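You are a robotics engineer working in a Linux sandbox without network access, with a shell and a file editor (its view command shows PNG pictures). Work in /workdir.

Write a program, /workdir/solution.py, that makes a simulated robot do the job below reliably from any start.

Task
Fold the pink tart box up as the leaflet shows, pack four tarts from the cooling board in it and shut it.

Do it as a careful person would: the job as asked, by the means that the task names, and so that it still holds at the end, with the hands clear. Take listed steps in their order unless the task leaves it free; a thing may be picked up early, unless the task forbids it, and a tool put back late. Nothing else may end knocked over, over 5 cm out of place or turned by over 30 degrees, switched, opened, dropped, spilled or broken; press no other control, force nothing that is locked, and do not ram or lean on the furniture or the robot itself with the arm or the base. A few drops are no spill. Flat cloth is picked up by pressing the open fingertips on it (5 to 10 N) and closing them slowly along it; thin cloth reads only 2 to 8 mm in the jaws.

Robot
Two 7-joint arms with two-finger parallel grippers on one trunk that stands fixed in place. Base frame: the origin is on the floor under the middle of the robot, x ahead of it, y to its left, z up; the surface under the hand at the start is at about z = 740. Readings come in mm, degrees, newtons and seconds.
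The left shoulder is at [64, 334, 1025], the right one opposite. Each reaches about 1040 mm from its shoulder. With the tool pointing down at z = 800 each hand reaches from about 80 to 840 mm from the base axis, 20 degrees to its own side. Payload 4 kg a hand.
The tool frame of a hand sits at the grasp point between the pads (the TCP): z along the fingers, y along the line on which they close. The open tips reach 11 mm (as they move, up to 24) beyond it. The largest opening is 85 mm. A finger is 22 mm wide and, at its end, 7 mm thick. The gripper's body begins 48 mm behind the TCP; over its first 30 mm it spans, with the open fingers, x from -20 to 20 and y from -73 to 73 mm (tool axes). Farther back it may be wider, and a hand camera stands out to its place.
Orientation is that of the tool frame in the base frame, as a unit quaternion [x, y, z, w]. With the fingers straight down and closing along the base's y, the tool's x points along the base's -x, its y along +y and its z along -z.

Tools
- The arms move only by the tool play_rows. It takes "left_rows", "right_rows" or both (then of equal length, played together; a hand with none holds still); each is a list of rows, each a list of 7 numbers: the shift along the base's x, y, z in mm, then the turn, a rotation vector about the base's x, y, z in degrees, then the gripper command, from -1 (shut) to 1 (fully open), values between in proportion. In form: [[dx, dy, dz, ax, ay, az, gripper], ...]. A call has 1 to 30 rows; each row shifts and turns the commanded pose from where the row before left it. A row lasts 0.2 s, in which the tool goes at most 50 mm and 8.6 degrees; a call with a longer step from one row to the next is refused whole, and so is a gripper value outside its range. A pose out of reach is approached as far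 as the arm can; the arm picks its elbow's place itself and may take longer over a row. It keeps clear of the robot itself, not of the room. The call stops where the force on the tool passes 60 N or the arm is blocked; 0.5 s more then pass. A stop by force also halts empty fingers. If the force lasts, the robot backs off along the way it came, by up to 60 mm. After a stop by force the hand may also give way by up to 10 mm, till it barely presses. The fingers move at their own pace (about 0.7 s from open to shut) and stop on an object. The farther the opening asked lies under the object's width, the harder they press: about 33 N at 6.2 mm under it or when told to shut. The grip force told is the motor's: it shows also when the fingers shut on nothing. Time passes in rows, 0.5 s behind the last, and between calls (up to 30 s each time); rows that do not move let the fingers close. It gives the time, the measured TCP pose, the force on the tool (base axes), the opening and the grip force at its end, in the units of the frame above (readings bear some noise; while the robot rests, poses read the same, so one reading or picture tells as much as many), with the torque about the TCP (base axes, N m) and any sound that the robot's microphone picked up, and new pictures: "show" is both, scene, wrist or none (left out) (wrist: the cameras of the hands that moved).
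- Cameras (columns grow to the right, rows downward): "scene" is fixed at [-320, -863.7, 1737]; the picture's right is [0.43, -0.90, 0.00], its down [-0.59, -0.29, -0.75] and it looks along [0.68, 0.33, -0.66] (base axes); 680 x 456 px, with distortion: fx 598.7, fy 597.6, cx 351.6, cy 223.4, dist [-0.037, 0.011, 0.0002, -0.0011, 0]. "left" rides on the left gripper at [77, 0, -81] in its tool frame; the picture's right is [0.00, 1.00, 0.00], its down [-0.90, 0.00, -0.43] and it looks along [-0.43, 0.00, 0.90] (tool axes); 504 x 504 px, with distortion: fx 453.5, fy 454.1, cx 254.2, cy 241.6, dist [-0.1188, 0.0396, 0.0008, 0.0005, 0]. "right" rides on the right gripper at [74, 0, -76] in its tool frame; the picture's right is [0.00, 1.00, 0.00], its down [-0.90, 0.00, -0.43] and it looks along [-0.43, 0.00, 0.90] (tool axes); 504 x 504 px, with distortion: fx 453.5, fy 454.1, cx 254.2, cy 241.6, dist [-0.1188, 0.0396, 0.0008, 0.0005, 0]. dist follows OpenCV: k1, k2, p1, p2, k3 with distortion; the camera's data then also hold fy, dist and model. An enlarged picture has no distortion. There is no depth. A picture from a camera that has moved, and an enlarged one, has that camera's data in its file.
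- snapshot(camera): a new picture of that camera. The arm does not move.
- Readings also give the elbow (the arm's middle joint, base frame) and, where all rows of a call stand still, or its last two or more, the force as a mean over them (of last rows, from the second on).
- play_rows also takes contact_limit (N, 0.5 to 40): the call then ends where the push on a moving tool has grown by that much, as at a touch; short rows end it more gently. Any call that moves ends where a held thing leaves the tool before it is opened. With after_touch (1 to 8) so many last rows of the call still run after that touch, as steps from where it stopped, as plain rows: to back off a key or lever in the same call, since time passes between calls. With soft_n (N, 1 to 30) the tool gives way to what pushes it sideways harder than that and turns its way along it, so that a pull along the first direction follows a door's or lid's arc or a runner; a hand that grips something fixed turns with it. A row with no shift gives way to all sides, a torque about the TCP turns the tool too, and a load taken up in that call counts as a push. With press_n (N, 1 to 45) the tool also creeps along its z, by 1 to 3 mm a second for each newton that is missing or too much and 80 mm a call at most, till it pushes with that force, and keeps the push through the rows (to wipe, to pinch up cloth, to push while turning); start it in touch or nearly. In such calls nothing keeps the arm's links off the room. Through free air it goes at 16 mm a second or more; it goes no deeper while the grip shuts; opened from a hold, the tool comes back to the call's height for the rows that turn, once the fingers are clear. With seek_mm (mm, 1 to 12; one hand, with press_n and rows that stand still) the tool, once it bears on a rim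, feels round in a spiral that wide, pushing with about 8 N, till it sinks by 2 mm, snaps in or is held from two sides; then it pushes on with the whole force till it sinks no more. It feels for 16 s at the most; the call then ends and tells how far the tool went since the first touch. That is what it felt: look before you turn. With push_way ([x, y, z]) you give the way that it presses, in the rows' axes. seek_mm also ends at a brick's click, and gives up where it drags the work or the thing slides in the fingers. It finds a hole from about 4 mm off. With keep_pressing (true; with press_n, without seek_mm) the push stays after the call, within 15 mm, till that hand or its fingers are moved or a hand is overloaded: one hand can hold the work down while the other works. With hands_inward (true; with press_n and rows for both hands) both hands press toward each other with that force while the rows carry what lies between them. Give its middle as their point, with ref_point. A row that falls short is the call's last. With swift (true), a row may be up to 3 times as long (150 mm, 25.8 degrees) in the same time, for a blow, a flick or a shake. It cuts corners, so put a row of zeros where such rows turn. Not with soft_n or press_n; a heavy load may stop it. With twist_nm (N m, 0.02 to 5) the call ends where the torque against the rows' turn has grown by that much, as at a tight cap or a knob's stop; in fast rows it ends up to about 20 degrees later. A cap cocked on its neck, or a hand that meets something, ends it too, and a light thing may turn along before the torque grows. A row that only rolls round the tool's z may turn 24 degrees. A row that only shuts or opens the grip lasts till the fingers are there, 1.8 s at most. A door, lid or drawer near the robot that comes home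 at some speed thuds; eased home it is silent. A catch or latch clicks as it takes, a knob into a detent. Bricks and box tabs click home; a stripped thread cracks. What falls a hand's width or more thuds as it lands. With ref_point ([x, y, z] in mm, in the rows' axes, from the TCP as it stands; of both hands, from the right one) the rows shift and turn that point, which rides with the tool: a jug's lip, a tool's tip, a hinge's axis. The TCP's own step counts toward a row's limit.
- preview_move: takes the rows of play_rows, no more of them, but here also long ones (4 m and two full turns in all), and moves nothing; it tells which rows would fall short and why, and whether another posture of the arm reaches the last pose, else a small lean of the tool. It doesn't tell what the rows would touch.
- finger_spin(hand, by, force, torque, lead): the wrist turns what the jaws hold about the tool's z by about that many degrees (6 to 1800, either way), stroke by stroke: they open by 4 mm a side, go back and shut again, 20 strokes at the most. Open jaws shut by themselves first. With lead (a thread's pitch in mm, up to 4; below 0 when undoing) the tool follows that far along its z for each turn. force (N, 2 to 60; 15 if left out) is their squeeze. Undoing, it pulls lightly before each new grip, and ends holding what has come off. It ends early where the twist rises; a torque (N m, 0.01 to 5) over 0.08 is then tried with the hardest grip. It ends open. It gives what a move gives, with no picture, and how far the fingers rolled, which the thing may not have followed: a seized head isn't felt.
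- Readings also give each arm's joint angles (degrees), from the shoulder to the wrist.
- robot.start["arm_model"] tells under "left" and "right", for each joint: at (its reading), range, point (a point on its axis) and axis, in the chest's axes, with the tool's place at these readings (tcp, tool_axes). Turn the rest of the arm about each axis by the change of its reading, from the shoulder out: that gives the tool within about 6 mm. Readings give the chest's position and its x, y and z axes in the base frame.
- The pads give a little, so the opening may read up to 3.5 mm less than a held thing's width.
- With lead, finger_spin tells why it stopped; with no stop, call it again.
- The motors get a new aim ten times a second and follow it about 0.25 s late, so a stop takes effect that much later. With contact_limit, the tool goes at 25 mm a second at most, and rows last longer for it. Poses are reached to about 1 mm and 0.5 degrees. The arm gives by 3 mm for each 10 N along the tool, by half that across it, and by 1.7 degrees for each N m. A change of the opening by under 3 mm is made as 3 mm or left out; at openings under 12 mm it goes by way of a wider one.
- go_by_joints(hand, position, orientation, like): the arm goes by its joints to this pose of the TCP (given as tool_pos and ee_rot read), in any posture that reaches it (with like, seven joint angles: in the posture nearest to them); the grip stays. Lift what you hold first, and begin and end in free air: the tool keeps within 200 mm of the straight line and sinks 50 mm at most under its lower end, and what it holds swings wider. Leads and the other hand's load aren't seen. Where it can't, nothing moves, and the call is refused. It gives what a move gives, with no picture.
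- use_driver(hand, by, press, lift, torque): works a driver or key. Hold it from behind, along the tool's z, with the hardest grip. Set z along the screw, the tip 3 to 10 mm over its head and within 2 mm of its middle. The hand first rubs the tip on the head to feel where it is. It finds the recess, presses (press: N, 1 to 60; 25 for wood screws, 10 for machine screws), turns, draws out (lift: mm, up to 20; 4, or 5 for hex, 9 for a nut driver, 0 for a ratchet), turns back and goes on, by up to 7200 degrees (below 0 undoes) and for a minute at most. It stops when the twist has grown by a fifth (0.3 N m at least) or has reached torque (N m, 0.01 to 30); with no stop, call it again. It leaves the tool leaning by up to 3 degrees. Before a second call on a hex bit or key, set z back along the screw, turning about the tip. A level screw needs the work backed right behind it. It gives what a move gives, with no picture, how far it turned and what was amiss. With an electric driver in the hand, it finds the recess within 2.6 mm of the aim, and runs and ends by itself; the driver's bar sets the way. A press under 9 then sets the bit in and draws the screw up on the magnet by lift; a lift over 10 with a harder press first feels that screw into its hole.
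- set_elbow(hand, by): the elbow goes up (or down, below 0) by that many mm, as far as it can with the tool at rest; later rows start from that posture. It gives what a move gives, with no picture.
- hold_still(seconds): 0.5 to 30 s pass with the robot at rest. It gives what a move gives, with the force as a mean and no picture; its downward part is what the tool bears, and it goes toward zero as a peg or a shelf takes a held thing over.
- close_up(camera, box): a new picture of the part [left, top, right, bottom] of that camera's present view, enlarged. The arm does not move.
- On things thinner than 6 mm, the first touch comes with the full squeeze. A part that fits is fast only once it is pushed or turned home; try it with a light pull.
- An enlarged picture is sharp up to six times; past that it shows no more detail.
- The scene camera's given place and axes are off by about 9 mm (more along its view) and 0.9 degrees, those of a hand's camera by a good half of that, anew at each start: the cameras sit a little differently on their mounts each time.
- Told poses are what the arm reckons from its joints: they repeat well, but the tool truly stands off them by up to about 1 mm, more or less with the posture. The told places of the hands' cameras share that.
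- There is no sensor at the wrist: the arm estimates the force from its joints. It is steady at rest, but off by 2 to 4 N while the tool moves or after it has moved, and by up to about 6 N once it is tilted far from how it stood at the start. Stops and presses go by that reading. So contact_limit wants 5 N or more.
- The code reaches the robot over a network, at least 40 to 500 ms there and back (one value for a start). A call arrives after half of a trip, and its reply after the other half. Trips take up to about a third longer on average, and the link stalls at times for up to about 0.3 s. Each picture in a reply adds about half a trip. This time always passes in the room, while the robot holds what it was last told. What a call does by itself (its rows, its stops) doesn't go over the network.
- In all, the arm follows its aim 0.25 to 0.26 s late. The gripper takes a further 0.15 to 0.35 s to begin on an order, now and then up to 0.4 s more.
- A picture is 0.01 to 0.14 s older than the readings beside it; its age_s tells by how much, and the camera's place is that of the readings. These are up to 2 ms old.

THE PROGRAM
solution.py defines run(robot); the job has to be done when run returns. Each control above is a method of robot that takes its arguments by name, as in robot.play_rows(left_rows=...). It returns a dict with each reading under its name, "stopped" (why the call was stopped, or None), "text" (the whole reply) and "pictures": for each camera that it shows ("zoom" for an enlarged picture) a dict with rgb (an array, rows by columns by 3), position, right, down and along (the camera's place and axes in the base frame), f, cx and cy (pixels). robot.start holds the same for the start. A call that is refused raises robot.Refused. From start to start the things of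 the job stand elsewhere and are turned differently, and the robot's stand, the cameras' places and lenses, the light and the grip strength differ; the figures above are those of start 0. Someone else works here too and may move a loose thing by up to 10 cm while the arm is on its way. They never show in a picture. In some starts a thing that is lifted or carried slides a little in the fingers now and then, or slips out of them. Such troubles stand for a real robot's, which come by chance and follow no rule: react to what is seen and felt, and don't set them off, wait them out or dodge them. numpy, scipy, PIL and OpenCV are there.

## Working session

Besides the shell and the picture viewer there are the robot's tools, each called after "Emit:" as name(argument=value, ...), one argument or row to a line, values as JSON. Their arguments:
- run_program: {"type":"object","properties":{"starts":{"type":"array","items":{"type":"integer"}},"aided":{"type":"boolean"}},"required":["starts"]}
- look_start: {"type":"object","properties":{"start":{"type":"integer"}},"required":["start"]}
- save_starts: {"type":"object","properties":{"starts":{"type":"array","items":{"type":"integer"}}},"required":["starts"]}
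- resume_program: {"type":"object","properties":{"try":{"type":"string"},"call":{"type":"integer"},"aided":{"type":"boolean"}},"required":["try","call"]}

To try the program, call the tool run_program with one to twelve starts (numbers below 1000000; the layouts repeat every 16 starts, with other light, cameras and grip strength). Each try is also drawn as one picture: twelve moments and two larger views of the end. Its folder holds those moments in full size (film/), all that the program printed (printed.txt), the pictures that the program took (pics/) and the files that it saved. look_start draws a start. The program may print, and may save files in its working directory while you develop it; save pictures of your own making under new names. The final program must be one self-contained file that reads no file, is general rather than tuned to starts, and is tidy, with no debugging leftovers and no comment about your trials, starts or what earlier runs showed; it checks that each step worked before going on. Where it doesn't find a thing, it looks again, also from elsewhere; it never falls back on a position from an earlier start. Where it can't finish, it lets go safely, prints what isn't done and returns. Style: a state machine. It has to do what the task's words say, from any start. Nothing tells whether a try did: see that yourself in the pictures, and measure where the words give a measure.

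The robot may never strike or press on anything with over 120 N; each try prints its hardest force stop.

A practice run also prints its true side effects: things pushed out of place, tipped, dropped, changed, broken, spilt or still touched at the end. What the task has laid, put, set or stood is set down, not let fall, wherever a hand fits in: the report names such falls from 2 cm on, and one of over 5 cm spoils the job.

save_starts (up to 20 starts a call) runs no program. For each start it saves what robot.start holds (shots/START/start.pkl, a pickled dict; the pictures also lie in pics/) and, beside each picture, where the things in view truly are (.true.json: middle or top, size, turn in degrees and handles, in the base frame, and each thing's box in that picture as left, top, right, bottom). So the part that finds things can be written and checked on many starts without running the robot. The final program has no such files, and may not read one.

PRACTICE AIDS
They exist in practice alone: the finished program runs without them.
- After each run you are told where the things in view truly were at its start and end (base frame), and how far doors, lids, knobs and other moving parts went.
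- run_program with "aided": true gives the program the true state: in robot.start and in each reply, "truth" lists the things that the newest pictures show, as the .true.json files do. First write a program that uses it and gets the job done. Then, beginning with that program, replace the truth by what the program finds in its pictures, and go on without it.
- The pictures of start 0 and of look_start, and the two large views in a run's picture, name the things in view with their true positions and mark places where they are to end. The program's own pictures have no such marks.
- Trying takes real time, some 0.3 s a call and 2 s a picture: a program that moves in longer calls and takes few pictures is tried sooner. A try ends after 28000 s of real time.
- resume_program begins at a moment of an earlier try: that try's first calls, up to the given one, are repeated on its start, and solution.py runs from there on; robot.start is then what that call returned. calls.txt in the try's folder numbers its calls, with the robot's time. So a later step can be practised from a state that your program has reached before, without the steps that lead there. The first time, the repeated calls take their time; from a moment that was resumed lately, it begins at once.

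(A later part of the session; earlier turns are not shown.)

```bash
cd /workdir && cat src/e_job.py
```

```text
# --------------------------------------------------------------------------------- the job

CAMERA, GAZE = vec(75, 0, -78), vec(-0.43, 0, 0.9)
HOLDING_FORCES, SPRING_BACK, EARS_BENT_BACK = (34, 28, 23), 0.6, -32.0
Fold = namedtuple('Fold', 'least rest peak utmost')
FOLDS = {'side': Fold(87, 91, 155, 172), 'front ear': Fold(77, 83, 146, 172),
         'back ear': Fold(88, 93, 162, 172), 'wing': Fold(91, 96, 162, 172), 'flap': Fold(54, 65, 115, 126)}
LATCHED = {'front wall': 90.0, 'wall top': 84.0, 'inner wall': 96.0, 'left side': 90.0,
           'right side': 90.0, 'left front ear': 90.0, 'right front ear': 90.0}
ROLL_WAY = [((-150, 62), (-178, 28)), ((-100, 73), (-128, 36)), ((-53, 75), (-84, 35)),
            ((-41, 56), (-83, 33)), ((-42, 34), (-83, 25)), ((-53, 19), (-84, 18)),
            ((-60, 11), (-84, 11))]
FLAT_PINCH = 10.4
TART_TOP, TART_RADIUS, BOARD = 16.0, 26.0, 10.0
TART_GRIP, TIGHTER_GRIP = (58, 54, 51, 47.5), 44.4
LOW_CARRY, HIGH_CARRY = 34 + TART_TOP, 52 + TART_TOP
SLOTS = [vec(x, y, CARD + TART_TOP) for x, y in ((32, -32), (-32, 32), (-32, -32), (32, 32))]
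GOALS = {'fold_right_side': 'folding up the sides', 'fold_back_ears': 'folding in the ears',
         'roll_front': 'latching the front wall', 'fold_back_wall': 'raising the back wall',
         'fold_lid': "folding the lid's wings and flap", 'check_box': 'packing four tarts',
         'shut_lid': 'shutting the lid'}
AGAIN = {'survey': 'find_box', 'place_box': 'find_box', 'calibrate': 'place_box',
         'find_tart': 'check_box', 'pick_tart': 'check_box',
         'place_tart': 'check_box', 'stow_box': 'shut_lid'}


def nearest_to(rays):
    """The point nearest to these (eye, direction) rays, and by how much it misses them."""
    across = [np.eye(3) - np.outer(way, way) for _, way in rays]
    point = np.linalg.solve(sum(across), sum(part @ eye for part, (eye, _) in zip(across, rays)))
    return point, max(np.linalg.norm(part @ (point - eye)) for part, (eye, _) in zip(across, rays))


def lid_front(lid):
    """With the back wall upright, as (y, z): the front end of the lid's outer face, the lid's
    direction and its inward normal."""
    along, inward = vec(*cos_sin(90 + lid)), vec(*cos_sin(180 + lid))
    return vec(81.5, 44.7) + along * PANELS['lid'].length - inward * CARD / 2, along, inward


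def straddling(lid, ahead):
    """Fingertip places astride the lid's front fold: one on the lid, one against the flap."""
    front, along, inward = lid_front(lid)
    return front + along * (ahead - 37.5), front + along * ahead + inward * 19


def pressing(lid, rise):
    """Fingertip places with one tip on the lid and the other lifted clear in front."""
    on_lid = straddling(lid, -9)[0]
    return on_lid, on_lid + vec(*cos_sin(180 - rise)) * 42


def mount_spreads(camera):
    return {(camera, k): spread for k, spread in enumerate((5, 5, 10, 0.7, 0.7, 0.7))}


class Job:
    """The states of the job. Each one returns the name of the next or raises Failure."""

    def __init__(self, robot):
        self.robot, self.readings = robot, dict(robot.start)
        self.left, self.right = (Arm(robot, self.readings, side, self.check_load) for side in ('left', 'right'))
        self.left.other, self.right.other = self.right, self.left
        self.sight = Sight(740.0)
        self.state = self.sight.state
        self.table = None
        self.after_placing, self.rubs = 'calibrate', Counter()
        self.board = self.tart = self.slot = self.carrier = self.source = self.in_hand = None
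        self.tarts = []

    @property
    def box(self):
        return self.sight.box

    # ---- looking

    def picture(self, camera):
        picture = self.robot.snapshot(camera=camera)['pictures'][camera]
        view = View(camera, picture, [corners for arm in (self.left, self.right)
                                      for corners in arm.outline(whole=arm.side != camera)])
        view.mount(self.state)
        return view

    def picture_of(self, arm, target, distance, roll=0, tilt=25):
        """A picture of a base frame point from a distance, the tool rolled and tilted about so."""
        home = arm.homeward(BASE, target)

        def pose(lean):
            axes = tool(lean[0], home + lean[1], home + 180 + roll)
            return Pose(target - axes @ (CAMERA + distance * GAZE), axes, WIDE)

        leans = itertools.product(range(0, 61, 5), roll * np.linspace(0, 1, 5))
        arm.travel(BASE, pose(min(leans, key=lambda lean: (
            abs(lean[0] - tilt) + 0.2 * abs(lean[1] - roll) + 3 * arm.strain(BASE, [pose(lean)], 670)))))
        return self.picture(arm.side)

    def upright(self, frame, points):
        """Axes for the right hand, as upright as its reach to these points allows."""
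        home = self.right.homeward(frame, vec(*points[0]))
        return self.right.stance(frame, points, (0, 0, 26), (home, home, home), 180)

    def station(self, arm, y):
        """The pose from which a hand looks at the box round y, clear of the other hand."""
        if arm is self.right:
            point = vec(-65, y, 200)
            axes = self.upright(self.box, [point])
        else:
            point = vec(115, y, 185)
            axes = arm.stance(self.box, [point], (45, 35, 55), (0, -35, 25))
        return backed(Pose(point, axes, WIDE), TIP)

    def look(self, arm, y):
        """Look at the box from the hand's station, and from elsewhere if it is not seen there."""
        arm.rise(self.box, 130)
        for shift in (0, 70, -70):
            self.approach(arm, self.box, [self.station(arm, y + shift)])
            view = self.picture(arm.side)
            if self.sight.track(view):
                break
        else:
            raise Astray('the box was not recognised')
        for holder in (self.left, self.right):
            if holder.holding:
                position, axes, _ = holder.pose(self.box)
                if np.linalg.norm((position + lowest_point(axes))[:2] - holder.holding) > 14:
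                    raise Failure('the box has slid under the holding fingers')
                if not self.placed_within(28):
                    raise Astray('the box has turned under the holding fingers')
        return view

    @contextmanager
    def working_on(self, arm, y, *ranges):
        """Measure the hinges after the work. If it fails, later pictures search for them."""
        self.sight.unsure = ranges
        yield
        self.look(arm, y)
        self.sight.unsure = ()

    def calibrate_on(self, views, spread):
        """Fit the box's place and the cameras' mounts to several views."""
        before, free = dict(self.state), {'x': spread, 'y': spread, 'yaw': spread / 3}
        for view in views:
            free.update(mount_spreads(view.camera))
        if min(self.sight.fit(views, free, (24, 16, 10, 6, 3, 2, 2))) < 0.5:
            self.state.clear()
            self.state.update(before)
            raise Failure('the views of the box disagree')

    def park(self, arm):
        """Take a hand to its waiting place, beside where the box belongs at the table's edge."""
        table = self.table.frame
        berth = Frame(table.to_base((-OVERHANG_EDGE, *table.from_base(self.box.origin)[1:])), table.yaw)
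        if arm is self.left:
            point = vec(190, -70, 150)
            axes = arm.stance(berth, [point], (40, 20, 55), (0, -20, 40))
        else:
            point = vec(-20, 235, 270)
            axes = self.upright(berth, [point])
        if np.linalg.norm(arm.pose(berth).position - point) > 20:
            arm.rise(berth, 130)
            arm.travel(berth, Pose(point, axes))
        if abs(arm.read('joint angles')[2]) > 100:
            arm.straighten()

    def approach(self, arm, frame, way):
        """Travel to the first of these poses, in a posture from which the others are in reach."""
        for remedy in (lambda: self.park(arm), lambda: arm.straighten(turn_over=True), arm.straighten):
            if arm.reaches(frame, way):
                break
            remedy()
        arm.travel(frame, way[0])

    def stand_aside(self):
        """Take the left hand away from the table."""
        arm, point = self.left, vec(300, 300, self.state['z'] + 310)
        if np.linalg.norm(arm.pose().position - point) > 20:
            aside = Pose(point, tool(20, arm.homeward(BASE, point)))
            if self.table is None:
                arm.travel(BASE, aside)
            else:
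                self.approach(arm, BASE, [aside])

    def edge_at(self, y):
        """The box frame x of the table's edge at this y."""
        inside, further = self.table.frame.from_base(self.box.to_base([(0, y, 0), (1, y, 0)]))[:, 0]
        return -inside / (further - inside)

    def placed_within(self, tolerance):
        return all(abs(self.edge_at(y) - OVERHANG_EDGE) < tolerance for y in (-130, 130))

    # ---- touching

    def probe(self, frame, pose):
        """Lower the shut right fingers onto the surface that they would just touch in this pose.
        Returns its height in the base frame."""
        arm = self.right
        arm.move(frame, [shifted(pose, 0, 0, 9)])
        for depth in (3, 7, 11):
            arm.move(frame, [shifted(pose, 0, 0, -depth), PAUSE], step=6)
            found = arm.pose(frame)
            if found.position[2] > pose.position[2] - depth + 1.2:
                return frame.origin[2] + found.position[2] + (TIP_CORNERS @ found.axes.T)[:, 2].min()
        raise Failure('the fingers found no surface')

    def touch_table(self, frame, pose):
        """Returns the height in this frame at which the right fingers meet the bare table."""
        height = self.probe(frame, pose)
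        if height > self.state['z'] + 2:
            raise Failure('the fingers came down on something')
        return height - frame.origin[2]

    def hold(self, arm, x, y, tilt, toward):
        """Press the card onto the table with shut fingers, and keep pressing."""
        if arm.holding == (x, y):
            return
        self.park(arm.other)
        self.look(arm, y)
        if not self.placed_within(18):
            raise Astray('the box has left its place at the edge')
        points = [(x, y, 0), (x, y, 90)]
        if arm is self.right:
            axes = arm.stance(self.box, points, (tilt, 0, tilt), (toward, toward, toward), 180)
        else:
            axes = arm.stance(self.box, points, (tilt, tilt - 4, tilt + 4), (toward, toward - 10, toward + 10))
        spot = Pose(vec(x, y, CARD) - lowest_point(axes), axes, 0)
        self.approach(arm, self.box, [shifted(spot, 0, 0, 90), spot])
        self.press_down(arm, spot)
        arm.holding = x, y

    def press_down(self, arm, spot):
        """Press on a spot and ease the sideways drag. An arm that is far stretched and gives too
        much presses less."""
        box = self.box
        if arm.touches(box, shifted(spot, 0, 0, 2.5), 10):
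            raise Failure('the holding fingers met something on their way down')
        before = arm.force(box)
        for force in HOLDING_FORCES:
            press = dict(press_n=force, push_way=[0, 0, -1], keep_pressing=True)
            try:
                arm.move(box, [PAUSE] * 6, **press)
                drag = (arm.force(box) - before) * (0.35, 0.35, 0)
                arm.move(BASE, [Pose(arm.position + box.axes @ drag), PAUSE, PAUSE], **press)
                break
            except Failure as failure:
                if 'blocked' not in str(failure) or force == HOLDING_FORCES[-1]:
                    raise
        arm.settle()
        if abs(arm.pose(box).position[2] - spot.position[2]) > 5:
            raise Failure('the holding fingers are not on the card')

    def overfold(self, arm, crease, axes, start, peak):
        """Carry a panel on to its peak angle, making up for the arm's give, and let it set."""
        box, radius = self.box, crease.length - 7
        way = [crease.touch(axes, angle, radius) for angle in np.arange(peak, start, -8.0)[::-1]]
        give = crease.directions(peak)[1] * (0.62, 0.62, 0.33)
        force = 4.0
        arm.move(box, way + [shifted(way[-1], *(give * force))], step=10)
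        for _ in range(4):
            force = np.clip(force + 1.5 * (peak - crease.angle_at(arm.pose(box))), 0, 22)
            arm.move(box, [shifted(way[-1], *(give * force)), PAUSE, PAUSE])
        arm.wait(3)
        back = [crease.touch(axes, peak - less, radius) for less in (15, 35, 55, 70)]
        arm.move(box, back + [shifted(back[-1], *(crease.out * 25 + UP * 50))])

    def fold(self, name, arm, y, stroke):
        """Repeat a stroke until the panel is seen to rest where it should. A stroke returns whether
        it reached the peak angle; after one that did, the next goes further."""
        least, rest, peak, utmost = next(fold for kind, fold in FOLDS.items() if name.endswith(kind))
        ears = carried_by([name])[1:]
        scans = [{hinge: range(-55 if 'ear' in hinge else 0, 125, 3)} for hinge in (name, *ears)]
        if 'ear' in name:
            scans.insert(0, {PANELS[name].parent: range(70, 130, 3)})
        peaked = False
        for attempt in range(6):
            angle = self.state[name]
            if angle >= least:
                return
            if attempt == 5:
                raise Failure(f'the {name} does not stay folded')
            if peaked and angle > least - 25:
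                peak = min(peak + (rest - angle) / SPRING_BACK, utmost)
            with self.working_on(arm, y, *scans):
                peaked = stroke(arm, name, angle, peak)
                self.state.update({name: rest, **dict.fromkeys(ears, EARS_BENT_BACK * peaked)})

    def lift_from_below(self, arm, name, angle, peak):
        """Fold a panel that overhangs the table. At the wing the hand keeps off the robot's stand."""
        box, panel = self.box, PANELS[name]
        y, headings = {'right side': (-10, (0, -35, 25)), 'right wing': (172, (-40, -45, 25))}[name]
        x = panel.hinge[0]
        crease = Crease((x, y, CARD / 2), panel.out, UP, panel.length)
        axes = arm.stance(box, [(x - 30, y, 20), (x + 75, y, -10), (x + 75, y, 80)], (50, 46, 56), headings)
        start = angle - (10 if angle < 20 else 20)
        under = crease.touch(axes, start, panel.length - 8)._replace(opening=0)
        beside = shifted(backed(under, 20), 16, 0, 0)
        self.approach(arm, box, [shifted(beside, 10, 0, 77), beside, under,
                                 crease.touch(axes, peak, panel.length - 7)])
        arm.move(box, [beside])
        if arm.touches(box, under, 10):
            raise Failure(f'the finger could not get under the {name}')
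        self.overfold(arm, crease, axes, start, peak)
        return True

    def lift_by_edge(self, arm, name, angle, peak):
        """Rub a flat panel's edge up off the table, in line with the holding hand, then fold the
        panel on beside that hand."""
        box, panel = self.box, PANELS[name]
        along = np.abs(np.cross(panel.out, UP))
        first, second = {'left side': (-50, 45), 'left wing': (195, 232), 'flap': (-10, -20)}[name]
< truncated lines 312-634 >
....left, 0, 58, 39, 18)
        self.look(arm, -20)
        for ear in ('left front ear', 'right front ear'):
            self.fold(ear, arm, -20, self.swing_ear)
        for side in ('left side', 'right side') * 2:
            if self.state[side] < 87:
                with self.working_on(arm, -20, {side: range(70, 100, 2)}):
                    self.push_upright(arm, side)
        return 'roll_front'

    def roll_front(self):
        arm = self.left
        self.hold(self.right, 0, 45, 14, 125)
        self.look(arm, -60)
        if self.state['front wall'] < 44:
            with self.working_on(arm, -60, {'front wall': range(0, 90, 2)}):
                self.raise_wall('front wall', 4)
        if self.state['front wall'] < 44:
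            raise Failure('the front wall did not rise')
        curls = {'front wall': range(18, 91, 6), 'wall top': (0, 26, 54, 80), 'inner wall': range(-28, 101, 32)}
        with self.working_on(arm, -40, curls):
            lean = self.lean_jaws(ROLL_WAY, 20, 30, 42)
            self.roll_inner_wall(lean)
            self.pinch_inner_wall(lean)
            self.seat_tabs()
            self.state.update(LATCHED)
        if self.state['front wall'] < 83 or arm.clicks < 2:
            self.sight.unsure = [curls]
            raise Failure('the tabs did not click into their slots')
        self.state.update(LATCHED)
        return 'fold_back_wall'

    def fold_back_wall(self):
        self.hold(self.right, -20, -25, 8, 180)
        self.look(self.left, 110)
        with self.working_on(self.left, 110, {'back wall': range(70)}):
            self.raise_wall('back wall', 1)
        if self.state['back wall'] < 12:
            raise Failure('the back wall did not rise')
        return 'fold_lid'

    def fold_lid(self):
        self.hold(self.right, -20, -25, 8, 180)
        arm, box, radius = self.left, self.box, 88
        axes = arm.stance(box, [(5, 170, 0), (5, 110, 110), (65, 104, 140)], (40, 34, 52), (-5, -30, 10))
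        way = [Pose(vec(5, 81.5, CARD) + vec(0, *cos_sin(angle)) * radius - lowest_point(axes), axes, 0)
               for angle in np.linspace(75, 0, 11)]
        self.approach(arm, box, [shifted(way[0], 60, 0, 50), *way[::5]])
        arm.move(box, way[:1])
        arm.move(box, way[1:-1], step=12)
        self.press_down(arm, way[-1])
        self.state['back wall'] = self.state['lid'] = 0.0
        self.right.rise(box, 200)
        self.look(self.right, 200)
        self.fold('left wing', self.right, 200, self.lift_by_edge)
        self.fold('flap', self.right, 275, self.lift_by_edge)
        self.state.update({'back wall': 7.0, 'lid': -9.0})
        return 'fold_right_wing'

    def fold_right_wing(self):
        self.hold(self.right, -20, 215, 8, 180)
        self.look(self.left, 190)
        self.fold('right wing', self.left, 190, self.lift_from_below)
        return 'raise_lid'

    def raise_lid(self):
        self.hold(self.right, -20, -25, 8, 180)
        self.look(self.left, 110)
        with self.working_on(self.left, 80, {'back wall': range(70)}):
            self.raise_wall('back wall', 5)
        if self.state['back wall'] < 25:
            raise Failure('the lid did not stay up')
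        return 'check_box'

    def check_box(self):
        """See which places in the box are filled, and choose the next one. A tart that lies across
        two places is moved first."""
        self.park(self.left)
        view = self.look(self.right, 0)
        if not self.placed_within(35):
            raise Astray('the box has left its place at the edge')
        self.tarts = [top for _, top in find_tarts(view, self.box.to_base((0, 0, CARD + TART_TOP)), 60)]
        inside = [top for top in map(self.box.from_base, self.tarts) if np.abs(top[:2]).max() < 66]
        inside.sort(key=lambda top: min(np.linalg.norm(slot - top) for slot in SLOTS))

        def free_of(tops):
            return [slot for slot in SLOTS if all(np.linalg.norm(slot - top) > 52 for top in tops)]

        piled = any(np.linalg.norm(a - b) < 47 for a, b in itertools.combinations(inside, 2))
        if not piled and len(inside) >= 4:
            return 'shut_lid'
        if not piled and len(inside) + len(free_of(inside)) >= 4:
            self.slot = free_of(inside)[0]
            return 'find_tart'
        stray = inside.pop()
        self.tart = self.box.to_base(stray)
        self.slot = min(free_of(inside) or SLOTS, key=lambda slot: np.linalg.norm(slot - stray))
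        return 'pick_tart'

    def find_tart(self):
        """Choose a tart. The nearest is kept for the last place, where the tool cannot lean."""
        level = UP * (BOARD + TART_TOP)
        middle = self.box.origin + level

        def outside(view):
            tops = [top for _, top in find_tarts(view, middle, 600, 2.0)]
            return [top for top in tops if np.abs(self.box.from_base(top)[:2]).max() > 90]

        def guesses():
            if self.board is not None:
                yield self.board
            self.park(self.right)
            yield from outside(self.picture('scene'))[:2]
            yield from self.box.to_base(level + [(-40, -300, 0), (-220, -260, 0), (-220, -60, 0)])

        for guess in guesses():
            self.tarts = outside(self.picture_of(self.right, guess, 420, tilt=20))
            if self.tarts:
                tops = sorted(self.tarts, key=lambda top: self.grasp(top)[0])
                self.board, self.tart = np.mean(tops, 0), tops[min(1, len(tops) - 1)]
                return 'pick_tart'
        raise Failure('no tart was found')

    def pick_tart(self):
        """Fix the tart's place from two views and check it in a third before gripping it."""
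        top, rays = self.tart, []
        _, arm, axes = self.grasp(top)
        opening = 70 if self.finger_room(top, axes) > 12 else 61
        self.park(arm.other)
        for side in (-55, 0):
            pose = backed(self.tart_pose(top, axes, opening), 80)
            self.approach(arm, BASE, [shifted(pose, *(axes[:, 1] * side + UP * 25)), backed(pose, -80)])
            eye, top = self.sight_tart(arm, top)
            rays.append((eye, unit(top - eye)))
        top, gap = nearest_to(rays)
        if gap > 2.5 or not -4 < top[2] - self.state['z'] - TART_TOP < BOARD + 13:
            raise Failure('the tart moved while it was looked at')
        pose = self.tart_pose(top, axes, opening)
        arm.move(BASE, [shifted(pose, 0, 0, 30), PAUSE])
        if np.linalg.norm(self.sight_tart(arm, top)[1] - top) > 6:
            raise Failure('the tart moved while the hand came down')
        if arm.touches(BASE, pose, 6):
            raise Failure('the fingers came down on something')
        self.grip_tart(arm)
        self.carrier, self.source, self.in_hand = arm, Pose(top, axes), (top - pose.position) @ axes
        self.carry(Pose(vec(*top[:2], self.state['z'] + LOW_CARRY), axes), step=10)
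        self.check_load(arm)
        return 'place_tart'

    def place_tart(self):
        arm, box, slot = self.carrier, self.box, self.slot
        here = arm.pose(box)
        top = here.position + here.axes @ self.in_hand
        lean = 45 if slot[0] * slot[1] > 0 else bearing(-slot)
        axes = turn(UP * wrap(lean + 180 - bearing(here.axes[:, 0]))) @ here.axes
        shares = np.linspace(0, 1, 200)
        line = top + shares[:, None] * (slot - top)
        gate = line[np.argmax(np.abs(line[:, :2]).max(1) < 118)]
        spin = turn_vector(axes @ here.axes.T)
        self.carry(Pose(box.to_base((*gate[:2], LOW_CARRY)), box.axes @ turn(spin / 2) @ here.axes))
        self.check_load(arm)
        self.carry(Pose(box.to_base((*gate[:2], HIGH_CARRY)), box.axes @ turn(spin / 2) @ here.axes),
                   Pose(box.to_base((*slot[:2], HIGH_CARRY)), box.axes @ axes))
        self.check_load(arm)
        if arm.touches(BASE, self.holding_at(box.to_base(slot + UP * 25), box.axes @ axes), 6):
            raise Failure('the tart met something on its way into the box')
        self.set_down(box.to_base(slot), box.axes @ axes)
        return 'check_box'

    def shut_lid(self):
        left, right = self.left, self.right
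        if self.sight.unsure:
            self.look(right, 0)
            if not self.placed_within(35):
                raise Astray('the box has left its place at the edge')
        box = self.box
        self.park(right)
        self.sight.unsure = [{'back wall': range(12, 93, 4), 'lid': range(-12, 97, 4)}]
        places = (-60, 29), (-96, 29)
        pinch = jaws(*places, 44, self.lean_jaws([places], 44, 55, 61))
        self.approach(left, box, [shifted(pinch, 0, 0, 50), pinch])
        left.move(box, [pinch, Pose(opening=0), PAUSE])
        if not 5 < left.read('width') < 16:
            raise Failure('the front wall is not between the fingers')
        axes, back, lid = tool(20, 90, 180), self.state['back wall'], self.state['lid']

        def pushing(back, lid):
            out = vec(0, *cos_sin(back))
            hinge = vec(-35, 81.5, CARD / 2) + out * PANELS['back wall'].length
            crease = Crease(hinge, out, (0, -out[2], out[1]), 155)
            return crease.touch(axes, lid, np.interp(lid, (0, 60), (135, 105)))._replace(opening=0)

        right.travel(box, shifted(pushing(back - 8, lid), 0, 20, 130))
        right.move(box, [shifted(pushing(back - 8, lid), 0, 20, 0)])
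        right.move(box, [pushing(angle, lid) for angle in np.linspace(back, 90, 12)], step=20)
        right.move(box, [pushing(90, angle) for angle in np.linspace(min(lid, 50), 50, 10)], step=15)
        left.move(box, [Pose(opening=24), PAUSE, PAUSE, backed(pinch, 50)._replace(opening=24)])
        right.move(box, [pushing(90, angle) for angle in (55, 59, 63)], step=10)
        self.state.update({'back wall': 90.0, 'lid': 60.0})
        lean = self.lean_jaws([straddling(62, 16), straddling(81.5, -9), pressing(90, 8)], 35, 35, 47)
        first = jaws(*straddling(62, 16), 35, lean)
        beside = [backed(Pose(vec(x, -78, z), first.axes, 24), TIP) for x, z in ((112, 105), (108, 165))]
        left.move(box, beside + [backed(first, 60), PAUSE], step=25, swing=5)
        left.move(box, [backed(first, 10)])
        left.move(box, [first], step=8)
        prop = tool(15, 90)
        prop = Pose(vec(0, 84.5, 28) - prop @ vec(11, 0, tip_length(WIDE)), prop, WIDE)
        right.move(box, [shifted(pushing(90, 63), 0, 25, 40), Pose(prop.position + (-35, 45, 110))])
        right.travel(box, shifted(prop, 0, 45, 80))
        right.move(box, [shifted(prop, 0, 20, 0)])
        right.move(box, [prop], step=8)
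        left.move(box, [jaws(*straddling(*at), 35, lean) for at in ((62, 4), (65, -9))] + [PAUSE], step=5)
        left.move(box, [jaws(*straddling(at, -9), 35, lean) for at in (70, 74, 78, 81.5)] + [PAUSE], step=6)
        left.move(box, [jaws(*pressing(*at), 35, lean) for at in ((81.5, -5), (82, 8))] + [PAUSE],
                  step=6, swing=5)
        for angle in (86, 90):
            left.move(box, [jaws(*pressing(angle, 8), 35, lean), PAUSE, PAUSE], step=6)
        left.wait(5)
        left.rise(box, 110)
        right.move(box, [shifted(prop, 0, 25, 0), shifted(prop, 0, 25, 170)])
        self.state.update({'back wall': 88.0, 'lid': 91.0, 'flap': 86.0})
        return 'stow_box'

    def stow_box(self):
        """Check that the lid stays shut, and push the box wholly onto the table."""
        arm = self.left
        self.park(self.right)
        for _ in range(4):
            self.look(arm, 0)
            if self.state['back wall'] < 82 or self.state['back wall'] + self.state['lid'] < 176:
                raise Failure('the lid is not shut')
            box, lack = self.box, 90 - min(self.edge_at(-84), self.edge_at(84))
            if lack < 9:
                return 'done'
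            y = np.clip(self.edge_at(-84) - self.edge_at(84), -30, 30)
            axes = arm.stance(box, [(78 - lack, y, 23), (110, y, 80)], (50, 46, 56), (0, -15, 15))
            wall = Crease((76.4, y, CARD / 2), (1, 0, 0), UP, 44).touch(axes, 90, 23)._replace(opening=0)
            self.approach(arm, box, [shifted(wall, 25, 0, 60), wall, shifted(wall, -lack, 0, 0)])
            arm.move(box, [shifted(wall, 12, 0, 0)])
            arm.move(box, [shifted(wall, -lack, 0, 0), PAUSE], step=6)
            arm.move(box, [shifted(wall, 15 - lack, 0, 0), shifted(wall, 25 - lack, 0, 70)])
            self.state['x'], self.state['y'], _ = box.to_base((-lack, 0, 0))
        raise Failure('the box could not be pushed back from the edge')

    # ---- the machine

    def withdraw(self, arm):
        """Set down what a hand holds and take it out of the work."""
        arm.settle()
        if arm is self.carrier:
            self.put_back()
        elif not arm.holding:
            if 3 < arm.read('width') < 25:
                arm.move(BASE, [Pose(opening=32), PAUSE])
            if arm.pose(self.box).position[2] < 120:
                arm.move(BASE, [backed(Pose(arm.position, arm.axes), 60)], step=15)
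        arm.rise(self.box, 200)

    def make_room(self, arm):
        """Move a hand that is in free air away from the other one."""
        arm.settle()
        if arm.pose(self.box).position[2] > 120:
            arm.move(BASE, [Pose(arm.position + 100 * unit((arm.position - arm.other.position) * (1, 1, 0)))])

    def recover(self):
        """Take both hands out of the work, the holding one last, and then park them."""
        arms = sorted((self.left, self.right), key=lambda arm: arm.holding is not None)
        actions = [(self.withdraw, arm) for arm in arms]
        if self.table is not None:
            actions += [(self.park, self.right), (self.park, self.left)]
        for action, arm in actions:
            for hindered in (False, True):
                try:
                    if hindered:
                        self.make_room(arm.other)
                    action(arm)
                    break
                except (Failure, self.robot.Refused) as failure:
                    print(f'While letting go: {failure}')

    def step(self, state):
        return getattr(self, state)()

    def run(self, state='find_box'):
        failures, reached = Counter(), 0
        while state != 'done':
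            if state in GOALS:
                reached = list(GOALS).index(state)
            try:
                state = self.step(state)
            except (Failure, self.robot.Refused) as failure:
                print(f'{state}: {failure}')
                failures[state] += 1
                self.recover()
                if failures[state] > 3:
                    print('Not done:', ', '.join(list(GOALS.values())[reached:]))
                    return
                if isinstance(failure, Astray):
                    self.after_placing, state = state, 'place_box'
                else:
                    state = AGAIN.get(state, state)
        self.recover()


def run(robot):
    Job(robot).run()
```

```bash
cd /workdir && sed -n 305,640p src/e_job.py
```

```text
    def lift_by_edge(self, arm, name, angle, peak):
        """Rub a flat panel's edge up off the table, in line with the holding hand, then fold the
        panel on beside that hand."""
        box, panel = self.box, PANELS[name]
        along = np.abs(np.cross(panel.out, UP))
        first, second = {'left side': (-50, 45), 'left wing': (195, 232), 'flap': (-10, -20)}[name]
        foot, out, length = panel.hinge * np.abs(panel.out), panel.out, panel.length
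        floor = 0.0

        def stance(place):
            points = [foot + along * place + out * (length + 10) + UP * z for z in (0, 110)]
            return arm.stance(box, points, (0, -10, 26), [bearing(along)] * 3, bearing(out))

        def at_edge(place, reach, z):
            corners = TIP_CORNERS @ axes.T
            position = foot + along * (place - corners.mean(0) @ along)
            return Pose(position + out * (reach - (corners @ out).min())
                        + UP * (z + floor - corners[:, 2].min()), axes, 0)

        def on_arc(place, degrees, squeeze, sink=0):
            c, s = cos_sin(degrees)
            return at_edge(place, length * c - squeeze, length * s - 1 - degrees / 15 - sink)

        if angle < 14:
            axes = stance(first)
            arm.travel(box, at_edge(first, length + 8, 175))
            floor = self.touch_table(box, at_edge(first, length + 8, 0))
            most = min(14 + self.rubs[name], 16)
            self.rubs[name] += 1
            arm.move(box, [at_edge(first, length + 8, -2), on_arc(first, 0, 1, 1),
                           on_arc(first, 0, most, 1), PAUSE], step=5)
            way = [on_arc(first, a, np.interp(a, (18, 40), (most, 7))) for a in (3, 7, 12, 18, 24, 32, 40, 48)]
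            arm.move(box, way + [PAUSE], step=8)
            slipped = (arm.pose(box).position - way[-1].position) @ out < 2
            arm.move(box, [at_edge(first, length + 8, 0.7 * length)])
            if slipped:
                arm.rise(box, 190)
                return False
        axes = stance(second)
        if angle >= 14:
            arm.travel(box, at_edge(second, length + 8, 175))
        arm.move(box, [at_edge(second, length + 8, 0.7 * length), at_edge(second, length + 8, 6)])
        arm.move(box, [on_arc(second, a, 3, 6.5) for a in range(24, 73, 8)], step=10)
        crease = Crease(foot + along * second + UP * CARD / 2, out, UP, length)
        self.overfold(arm, crease, axes, 88, peak)
        arm.rise(box, 190)
        return True

    def swing_ear(self, arm, name, angle, peak):
        """Swing an ear of a standing side inward. At first the fingers push low and with their flat
        face, or the side would lean in and wedge the ear on the card. Past the right angle the push
        would unfold the side, so there they drag the ear downward."""
        box, panel = self.box, PANELS[name]
        sign, end = np.sign(panel.hinge[:2])
        x = sign * (76.4 + 30 / np.tan(np.radians(self.state[panel.parent])))
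        axes = arm.stance(box, [(sign * 115, 1.45 * panel.hinge[1], 10)], (0, -10, 20), [90] * 3, 180 - 75 * end)

        def at(degrees, z, roll=0):
            crease = Crease((x, panel.hinge[1], z), panel.out, (-sign, 0, 0), panel.length, top=44)
            return crease.touch(axes @ turn(UP * roll), degrees, panel.length - 12)._replace(opening=0)

        way = [at(a, np.interp(a, (40, 95, peak), (11, 21, 13)), np.interp(a, (35, 95), (-end * (75 + 15 * sign), 0)))
               for a in np.linspace(angle - 25, peak, 20)]
        self.approach(arm, box, [backed(way[0], 155), *way[::3]])
        arm.move(box, [backed(way[0], 45)])
        if arm.touches(box, way[0], 8):
            raise Failure(f'the finger came down on the {name}')
        arm.move(box, way[1:], step=20)
        arm.wait(5)
        arm.move(box, [at(a, 11) for a in np.linspace(peak, 60, 6)[1:]] + [shifted(at(60, 11), 0, 0, 155)])
        return True

    def push_upright(self, arm, name):
        """Push a side that leans outward back upright; friction in its crease keeps it there."""
        box, panel = self.box, PANELS[name]
        crease = Crease(panel.hinge + (0, -55, 0), panel.out, UP, panel.length)
        axes = arm.stance(box, [(1.35 * panel.hinge[0], -55, 25)], (0, -10, 20), [90] * 3, 255)
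        upright = crease.touch(axes, 94, 25)._replace(opening=0)
        beside = shifted(upright, *(panel.out * 22))
        self.approach(arm, box, [backed(beside, 140), beside, upright])
        arm.move(box, [beside])
        arm.move(box, [upright, PAUSE, PAUSE], step=6)
        arm.move(box, [beside, shifted(beside, 0, 0, 140)])
        self.state[name] = 89.0

    def raise_wall(self, name, seconds):
        """The left hand lifts the front or back wall upright by its overhanging end."""
        arm, box, panel = self.left, self.box, PANELS[name]
        front, y = name == 'front wall', panel.hinge[1]
        radii, ends, length = ((82, 36), (63, 52), 94) if front else ((28, 22), (68, 62), 44)
        leans = ((50, 46, 56), (0, -75, 5)) if front else ((58, 54, 62), (-20, -30, -15))
        outermost = max(ends[0], self.edge_at(y + panel.out[1] * radii[0]) + 17)
        axes = arm.stance(box, [(ends[1], y, 35), (outermost + 45, y + panel.out[1] * radii[0], 0),
                                (outermost + 45, y + panel.out[1] * radii[0], 80)], *leans)

        def at(angle):
            x = np.interp(angle, (25, 60), (outermost, ends[1]))
            crease = Crease((x, y, CARD / 2), panel.out, UP, length, right=77)
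            return crease.touch(axes, angle, np.interp(angle, (40, 78), radii))._replace(opening=0)

        self.approach(arm, box, [shifted(at(0), 50, 0, 90), shifted(at(-8), 40, 0, 0), at(-8), at(90)])
        arm.move(box, [shifted(at(-8), 40, 0, 0)])
        if arm.touches(box, at(-8), 10):
            raise Failure(f'the finger could not get under the {name}')
        arm.move(box, [at(angle) for angle in np.linspace(0, 94.5, 14)], step=9)
        arm.wait(seconds)
        arm.move(box, [at(70), at(45), at(20), shifted(at(20), 50, 0, 0), shifted(at(20), 50, 0, 90)])
        self.state.update({name: 50.0} if front else {name: 35.0, 'lid': -11.0})

    def lean_jaws(self, places, x, lean, most):
        """The least lean from the one given with which the left jaws reach all these places."""
        return min(range(lean, most + 1, 2), key=lambda tried: tried + 3 * self.left.strain(
            self.box, [jaws(*place, x, tried) for place in places]))

    def roll_inner_wall(self, lean):
        """The open left jaws raise the front wall and roll the inner wall over the ears."""
        arm, box = self.left, self.box
        way = [jaws(*place, 20, lean) for place in ROLL_WAY]
        self.approach(arm, box, [shifted(way[0], 0, -35, 65), *way])
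        arm.move(box, [shifted(way[0], 0, -25, 10), way[0]])
        arm.move(box, way[1:4], step=8, swing=5)
        for pose in way[4:]:
            arm.move(box, [pose, PAUSE, PAUSE], step=6, swing=5)

    def pinch_inner_wall(self, lean):
        """Pinch the inner wall flat against the ears. Its tabs rub on the base, so the jaws rock
        to ease them along and then take a new, lower bite."""
        arm, box = self.left, self.box

        def pinching(z, gap, rock=0, opening=0):
            return jaws(vec(-84, z) + vec(*cos_sin(rock)) * gap, (-84, z), 20, lean)._replace(opening=opening)

        arm.move(box, [pinching(16, 18)] + [PAUSE] * 3)
        for z in (16, 9, 9, 9):
            for gap, rock in ((17, 6), (13, 10), (10, 0)):
                arm.move(box, [pinching(z, gap, rock)] + [PAUSE] * 3, step=3, swing=2)
            gap = max(arm.read('width'), 10)
            arm.move(box, [Pose(opening=gap + 5)] + [PAUSE] * 3)
            arm.move(box, [pinching(7, gap, 0, gap + 5), PAUSE], step=5)
            arm.move(box, [pinching(7, 10)] + [PAUSE] * 6)
            if arm.read('width') < FLAT_PINCH:
                break
        arm.move(box, [Pose(opening=13)] + [PAUSE] * 3)
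        arm.move(box, [Pose(opening=35), PAUSE, PAUSE, shifted(pinching(7, 10, 0, 35), 20, 0, 70)])

    def seat_tabs(self):
        arm, box = self.left, self.box
        axes = arm.stance(box, [(0, -78, 47), (0, -78, 80)], (30, 24, 46), (0, -20, 20))
        seat = Pose(vec(0, -78, 47) - lowest_point(axes), axes, 0)
        arm.travel(box, shifted(seat, 0, 0, 30))
        arm.move(box, [seat])
        arm.move(box, [PAUSE] * 10, press_n=14, push_way=[0, 0, -1])

    # ---- tarts

    @staticmethod
    def tart_pose(top, axes, opening=None):
        """The pose that has the fingertips round a tart, low on its wall."""
        share = np.degrees(np.arccos(min(-axes[2, 2], 1))) / 45
        grip = vec(-3 * share, 0, tip_length(50) - 10.5 + 2.5 * share)
        return Pose(top - UP * 0.5 - axes @ grip, axes, opening)

    def finger_room(self, top, axes):
        """How far the open fingers round a tart stay from the box's walls and the other tarts."""
        fingers = top + np.outer((-38, 38), axes[:, 1])
        walls = np.abs((np.abs(self.box.from_base(fingers)[:, :2]) - (76, 79)).max(1)) - CARD
        others = [np.linalg.norm((fingers - other)[:, :2], axis=1) - TART_RADIUS for other in self.tarts
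                  if np.linalg.norm((other - top)[:2]) > TART_RADIUS]
        return np.min([walls, *others])

    def grasp(self, top):
        """The hand that reaches a tart with the least tilt and with room for its fingers, as
        (effort, arm, tool axes)."""
        options = []
        for arm, aside in itertools.product((self.right, self.left), range(-75, 91, 15)):
            toward = arm.homeward(BASE, top) + aside
            effort = (2 * (arm is self.left) + np.linalg.norm(top - arm.shoulder) / 200 + abs(aside) / 10
                      + 4 * max(13 - self.finger_room(top, tool(0, toward)), 0))
            for tilt in range(0, 55, 2):
                pose = self.tart_pose(top, tool(tilt, toward))
                strain = arm.strain(BASE, [pose, shifted(pose, 0, 0, 40)], 705)
                options.append((effort + tilt + strain, arm, pose.axes))
                if strain == 0:
                    break
        return min(options, key=lambda option: option[0])

    def sight_tart(self, arm, top):
        """The ray from the hand's camera to the tart that is nearest to this place."""
        view = self.picture(arm.side)
        seen = [found for _, found in find_tarts(view, top, 45)]
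        if not seen:
            raise Failure('the tart is no longer there')
        return view.eye, min(seen, key=lambda found: np.linalg.norm(found - top))

    def holding_at(self, top, axes):
        """The pose that has the held tart's top at this base frame place."""
        return Pose(top - axes @ self.in_hand, axes)

    def carry(self, *way, step=20):
        """Move the held tart's top through these base frame places with the tool in these axes."""
        self.carrier.move(BASE, [self.holding_at(top, axes) for top, axes, _ in way] + [PAUSE], step, swing=6)

    def set_down(self, top, axes):
        arm = self.carrier
        self.carry(Pose(top + UP, axes), step=6)
        self.carrier = None
        arm.move(BASE, [Pose(opening=58), PAUSE, PAUSE])
        arm.rise(self.box, 130)

    def put_back(self):
        """Return the held tart to where it was taken from."""
        (position, axes, _), (source, source_axes, _) = self.carrier.pose(), self.source
        top, high = position + axes @ self.in_hand, self.state['z'] + HIGH_CARRY
        self.carry(Pose(vec(*top[:2], high), axes), Pose(vec(*source[:2], high), source_axes))
        self.set_down(source, source_axes)

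    def grip_tart(self, arm):
        """Close in short steps, which keep the jaws from overshooting into the pastry."""
        arm.move(BASE, [Pose(opening=opening) for opening in TART_GRIP] + [PAUSE, PAUSE])
        arm.wait(0.7)
        if arm.read('finger_force') < 0.6:
            arm.move(BASE, [Pose(opening=TIGHTER_GRIP), PAUSE, PAUSE])

    def check_load(self, arm):
        """If this hand carries a tart, check that it is still held and see where it sits."""
        if arm is not self.carrier:
            return
        view, (position, axes, _) = self.picture(arm.side), arm.pose()
        top = position + axes @ self.in_hand
        merit, found = max([(0, top)] + [seen for seen in find_tarts(view, top, 12, 1.0)
                                         if np.linalg.norm(seen[1] - top) < 14], key=lambda seen: seen[0])
        if merit < 0.68 and arm.read('finger_force') < 0.35:
            self.carrier = None
            arm.move(BASE, [Pose(opening=58), PAUSE])
            raise Failure('the tart is not in the fingers')
        self.in_hand = (found - position) @ axes

    # ---- states

    def find_box(self):
        self.stand_aside()
        views = []
        for spot in (None, (560, -450), (620, -100), (620, 200), (400, -650)):
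            if spot is not None:
                views.append(self.picture_of(self.right, vec(*spot, self.state['z']), 520, tilt=35))
            scene = self.picture('scene')
            self.state.update(x=600.0, y=-200.0, yaw=0.0)
            if self.sight.locate([scene, *views], 560, range(0, 360, 4)) > 0.45:
                return 'survey' if self.table is None else 'place_box'
        raise Failure('the box was not found')

    def survey(self):
        """Feel the table's height through the blank, calibrate the right camera and map the table."""
        arm = self.right
        views = [self.picture_of(arm, self.box.to_base((30, 70, 0)), 470)]
        if self.sight.locate(views, 140, range(-40, 41, 2)) < 0.45:
            raise Failure('the box is not where it was seen')
        box, axes = self.box, self.upright(self.box, [(20, 55, 0), (20, 55, 60)])
        spot = Pose(vec(20, 55, CARD) - lowest_point(axes), axes, 0)
        arm.travel(box, shifted(spot, 0, 0, 50))
        arm.touches(box, shifted(spot, 0, 0, -40), 7, step=3)
        self.state['z'] = self.probe(box, arm.pose(box)._replace(opening=0)) - CARD
        arm.rise(box, 120)
        for x, y, distance, roll in ((0, 0, 310, 75), (40, -170, 450, 0), (40, 260, 450, 0),
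                                     (0, 110, 310, -75)):
            views.append(self.picture_of(arm, self.box.to_base((x, y, 0)), distance, roll))
        self.calibrate_on(views, 15)
        self.table = Table(self.sight, views)
        return 'place_box'

    def place_box(self):
        arm = self.right
        self.stand_aside()
        for count in range(16):
            view = self.picture_of(arm, self.box.to_base((0, 55, 0)), 400)
            if not self.sight.track(view):
                raise Failure('the box was lost while it was pushed')
            pusher = Pusher(self.sight, self.table, arm)
            if self.placed_within(6 + count / 3) and abs(pusher.place[0].imag - pusher.goal) < 14 + 2 * count:
                return self.after_placing
            push = pusher.plan()
            frame = Frame((*self.table.frame.origin[:2], self.state['z']), self.table.frame.yaw)
            start = Pose(push.start - lowest_point(push.axes), push.axes, 0)
            arm.travel(frame, shifted(start, 0, 0, 70))
            z = self.touch_table(frame, start) - 0.7 if push.start[0] < 0 else -7
            end = shifted(start, *(push.direction * push.length + UP * z))
            arm.move(frame, [shifted(start, 0, 0, z)])
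            arm.move(frame, [end, PAUSE], step=8)
            arm.move(frame, [shifted(end, *(-10 * push.direction + UP * lift)) for lift in (1, 70)])
            self.state['x'], self.state['y'], _ = frame.to_base(push.result[0])
            self.state['yaw'] = frame.yaw + push.result[1]
        raise Failure('the box could not be pushed to the edge')

    def calibrate(self):
        views = [self.picture_of(self.right, self.box.to_base((0, y, 0)), 300, roll, 10)
                 for y, roll in ((110, -75), (-20, 75), (0, -30))]
        self.park(self.right)
        for y in (-50, 40):
            self.left.travel(self.box, self.station(self.left, y))
            views.append(self.picture('left'))
        self.park(self.left)
        self.calibrate_on(views, 3)
        return 'fold_right_side'

    def fold_right_side(self):
        self.hold(self.right, -25, 20, 8, 180)
        self.look(self.left, -20)
        self.fold('right side', self.left, -20, self.lift_from_below)
        return 'fold_left_side'

    def fold_left_side(self):
        self.hold(self.left, 10, -58, 38, -36)
        self.look(self.right, 0)
        self.fold('left side', self.right, 0, self.lift_by_edge)
        return 'fold_back_ears'

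    def fold_back_ears(self):
        self.hold(self.left, 10, -58, 38, -36)
        for ear in ('left back ear', 'right back ear'):
            self.fold(ear, self.right, 20, self.swing_ear)
        return 'fold_front_ears'

    def fold_front_ears(self):
        if self.left.strain(self.box, [Pose(vec(-120, -115, 45), tool())]) == 0:
            arm = self.left
            self.hold(self.right, 0, 58, 28, 90)
        else:
            arm = self.right
            self.hold(self.left, 0, 58, 39, 18)
        self.look(arm, -20)
        for ear in ('left front ear', 'right front ear'):
            self.fold(ear, arm, -20, self.swing_ear)
        for side in ('left side', 'right side') * 2:
            if self.state[side] < 87:
                with self.working_on(arm, -20, {side: range(70, 100, 2)}):
```

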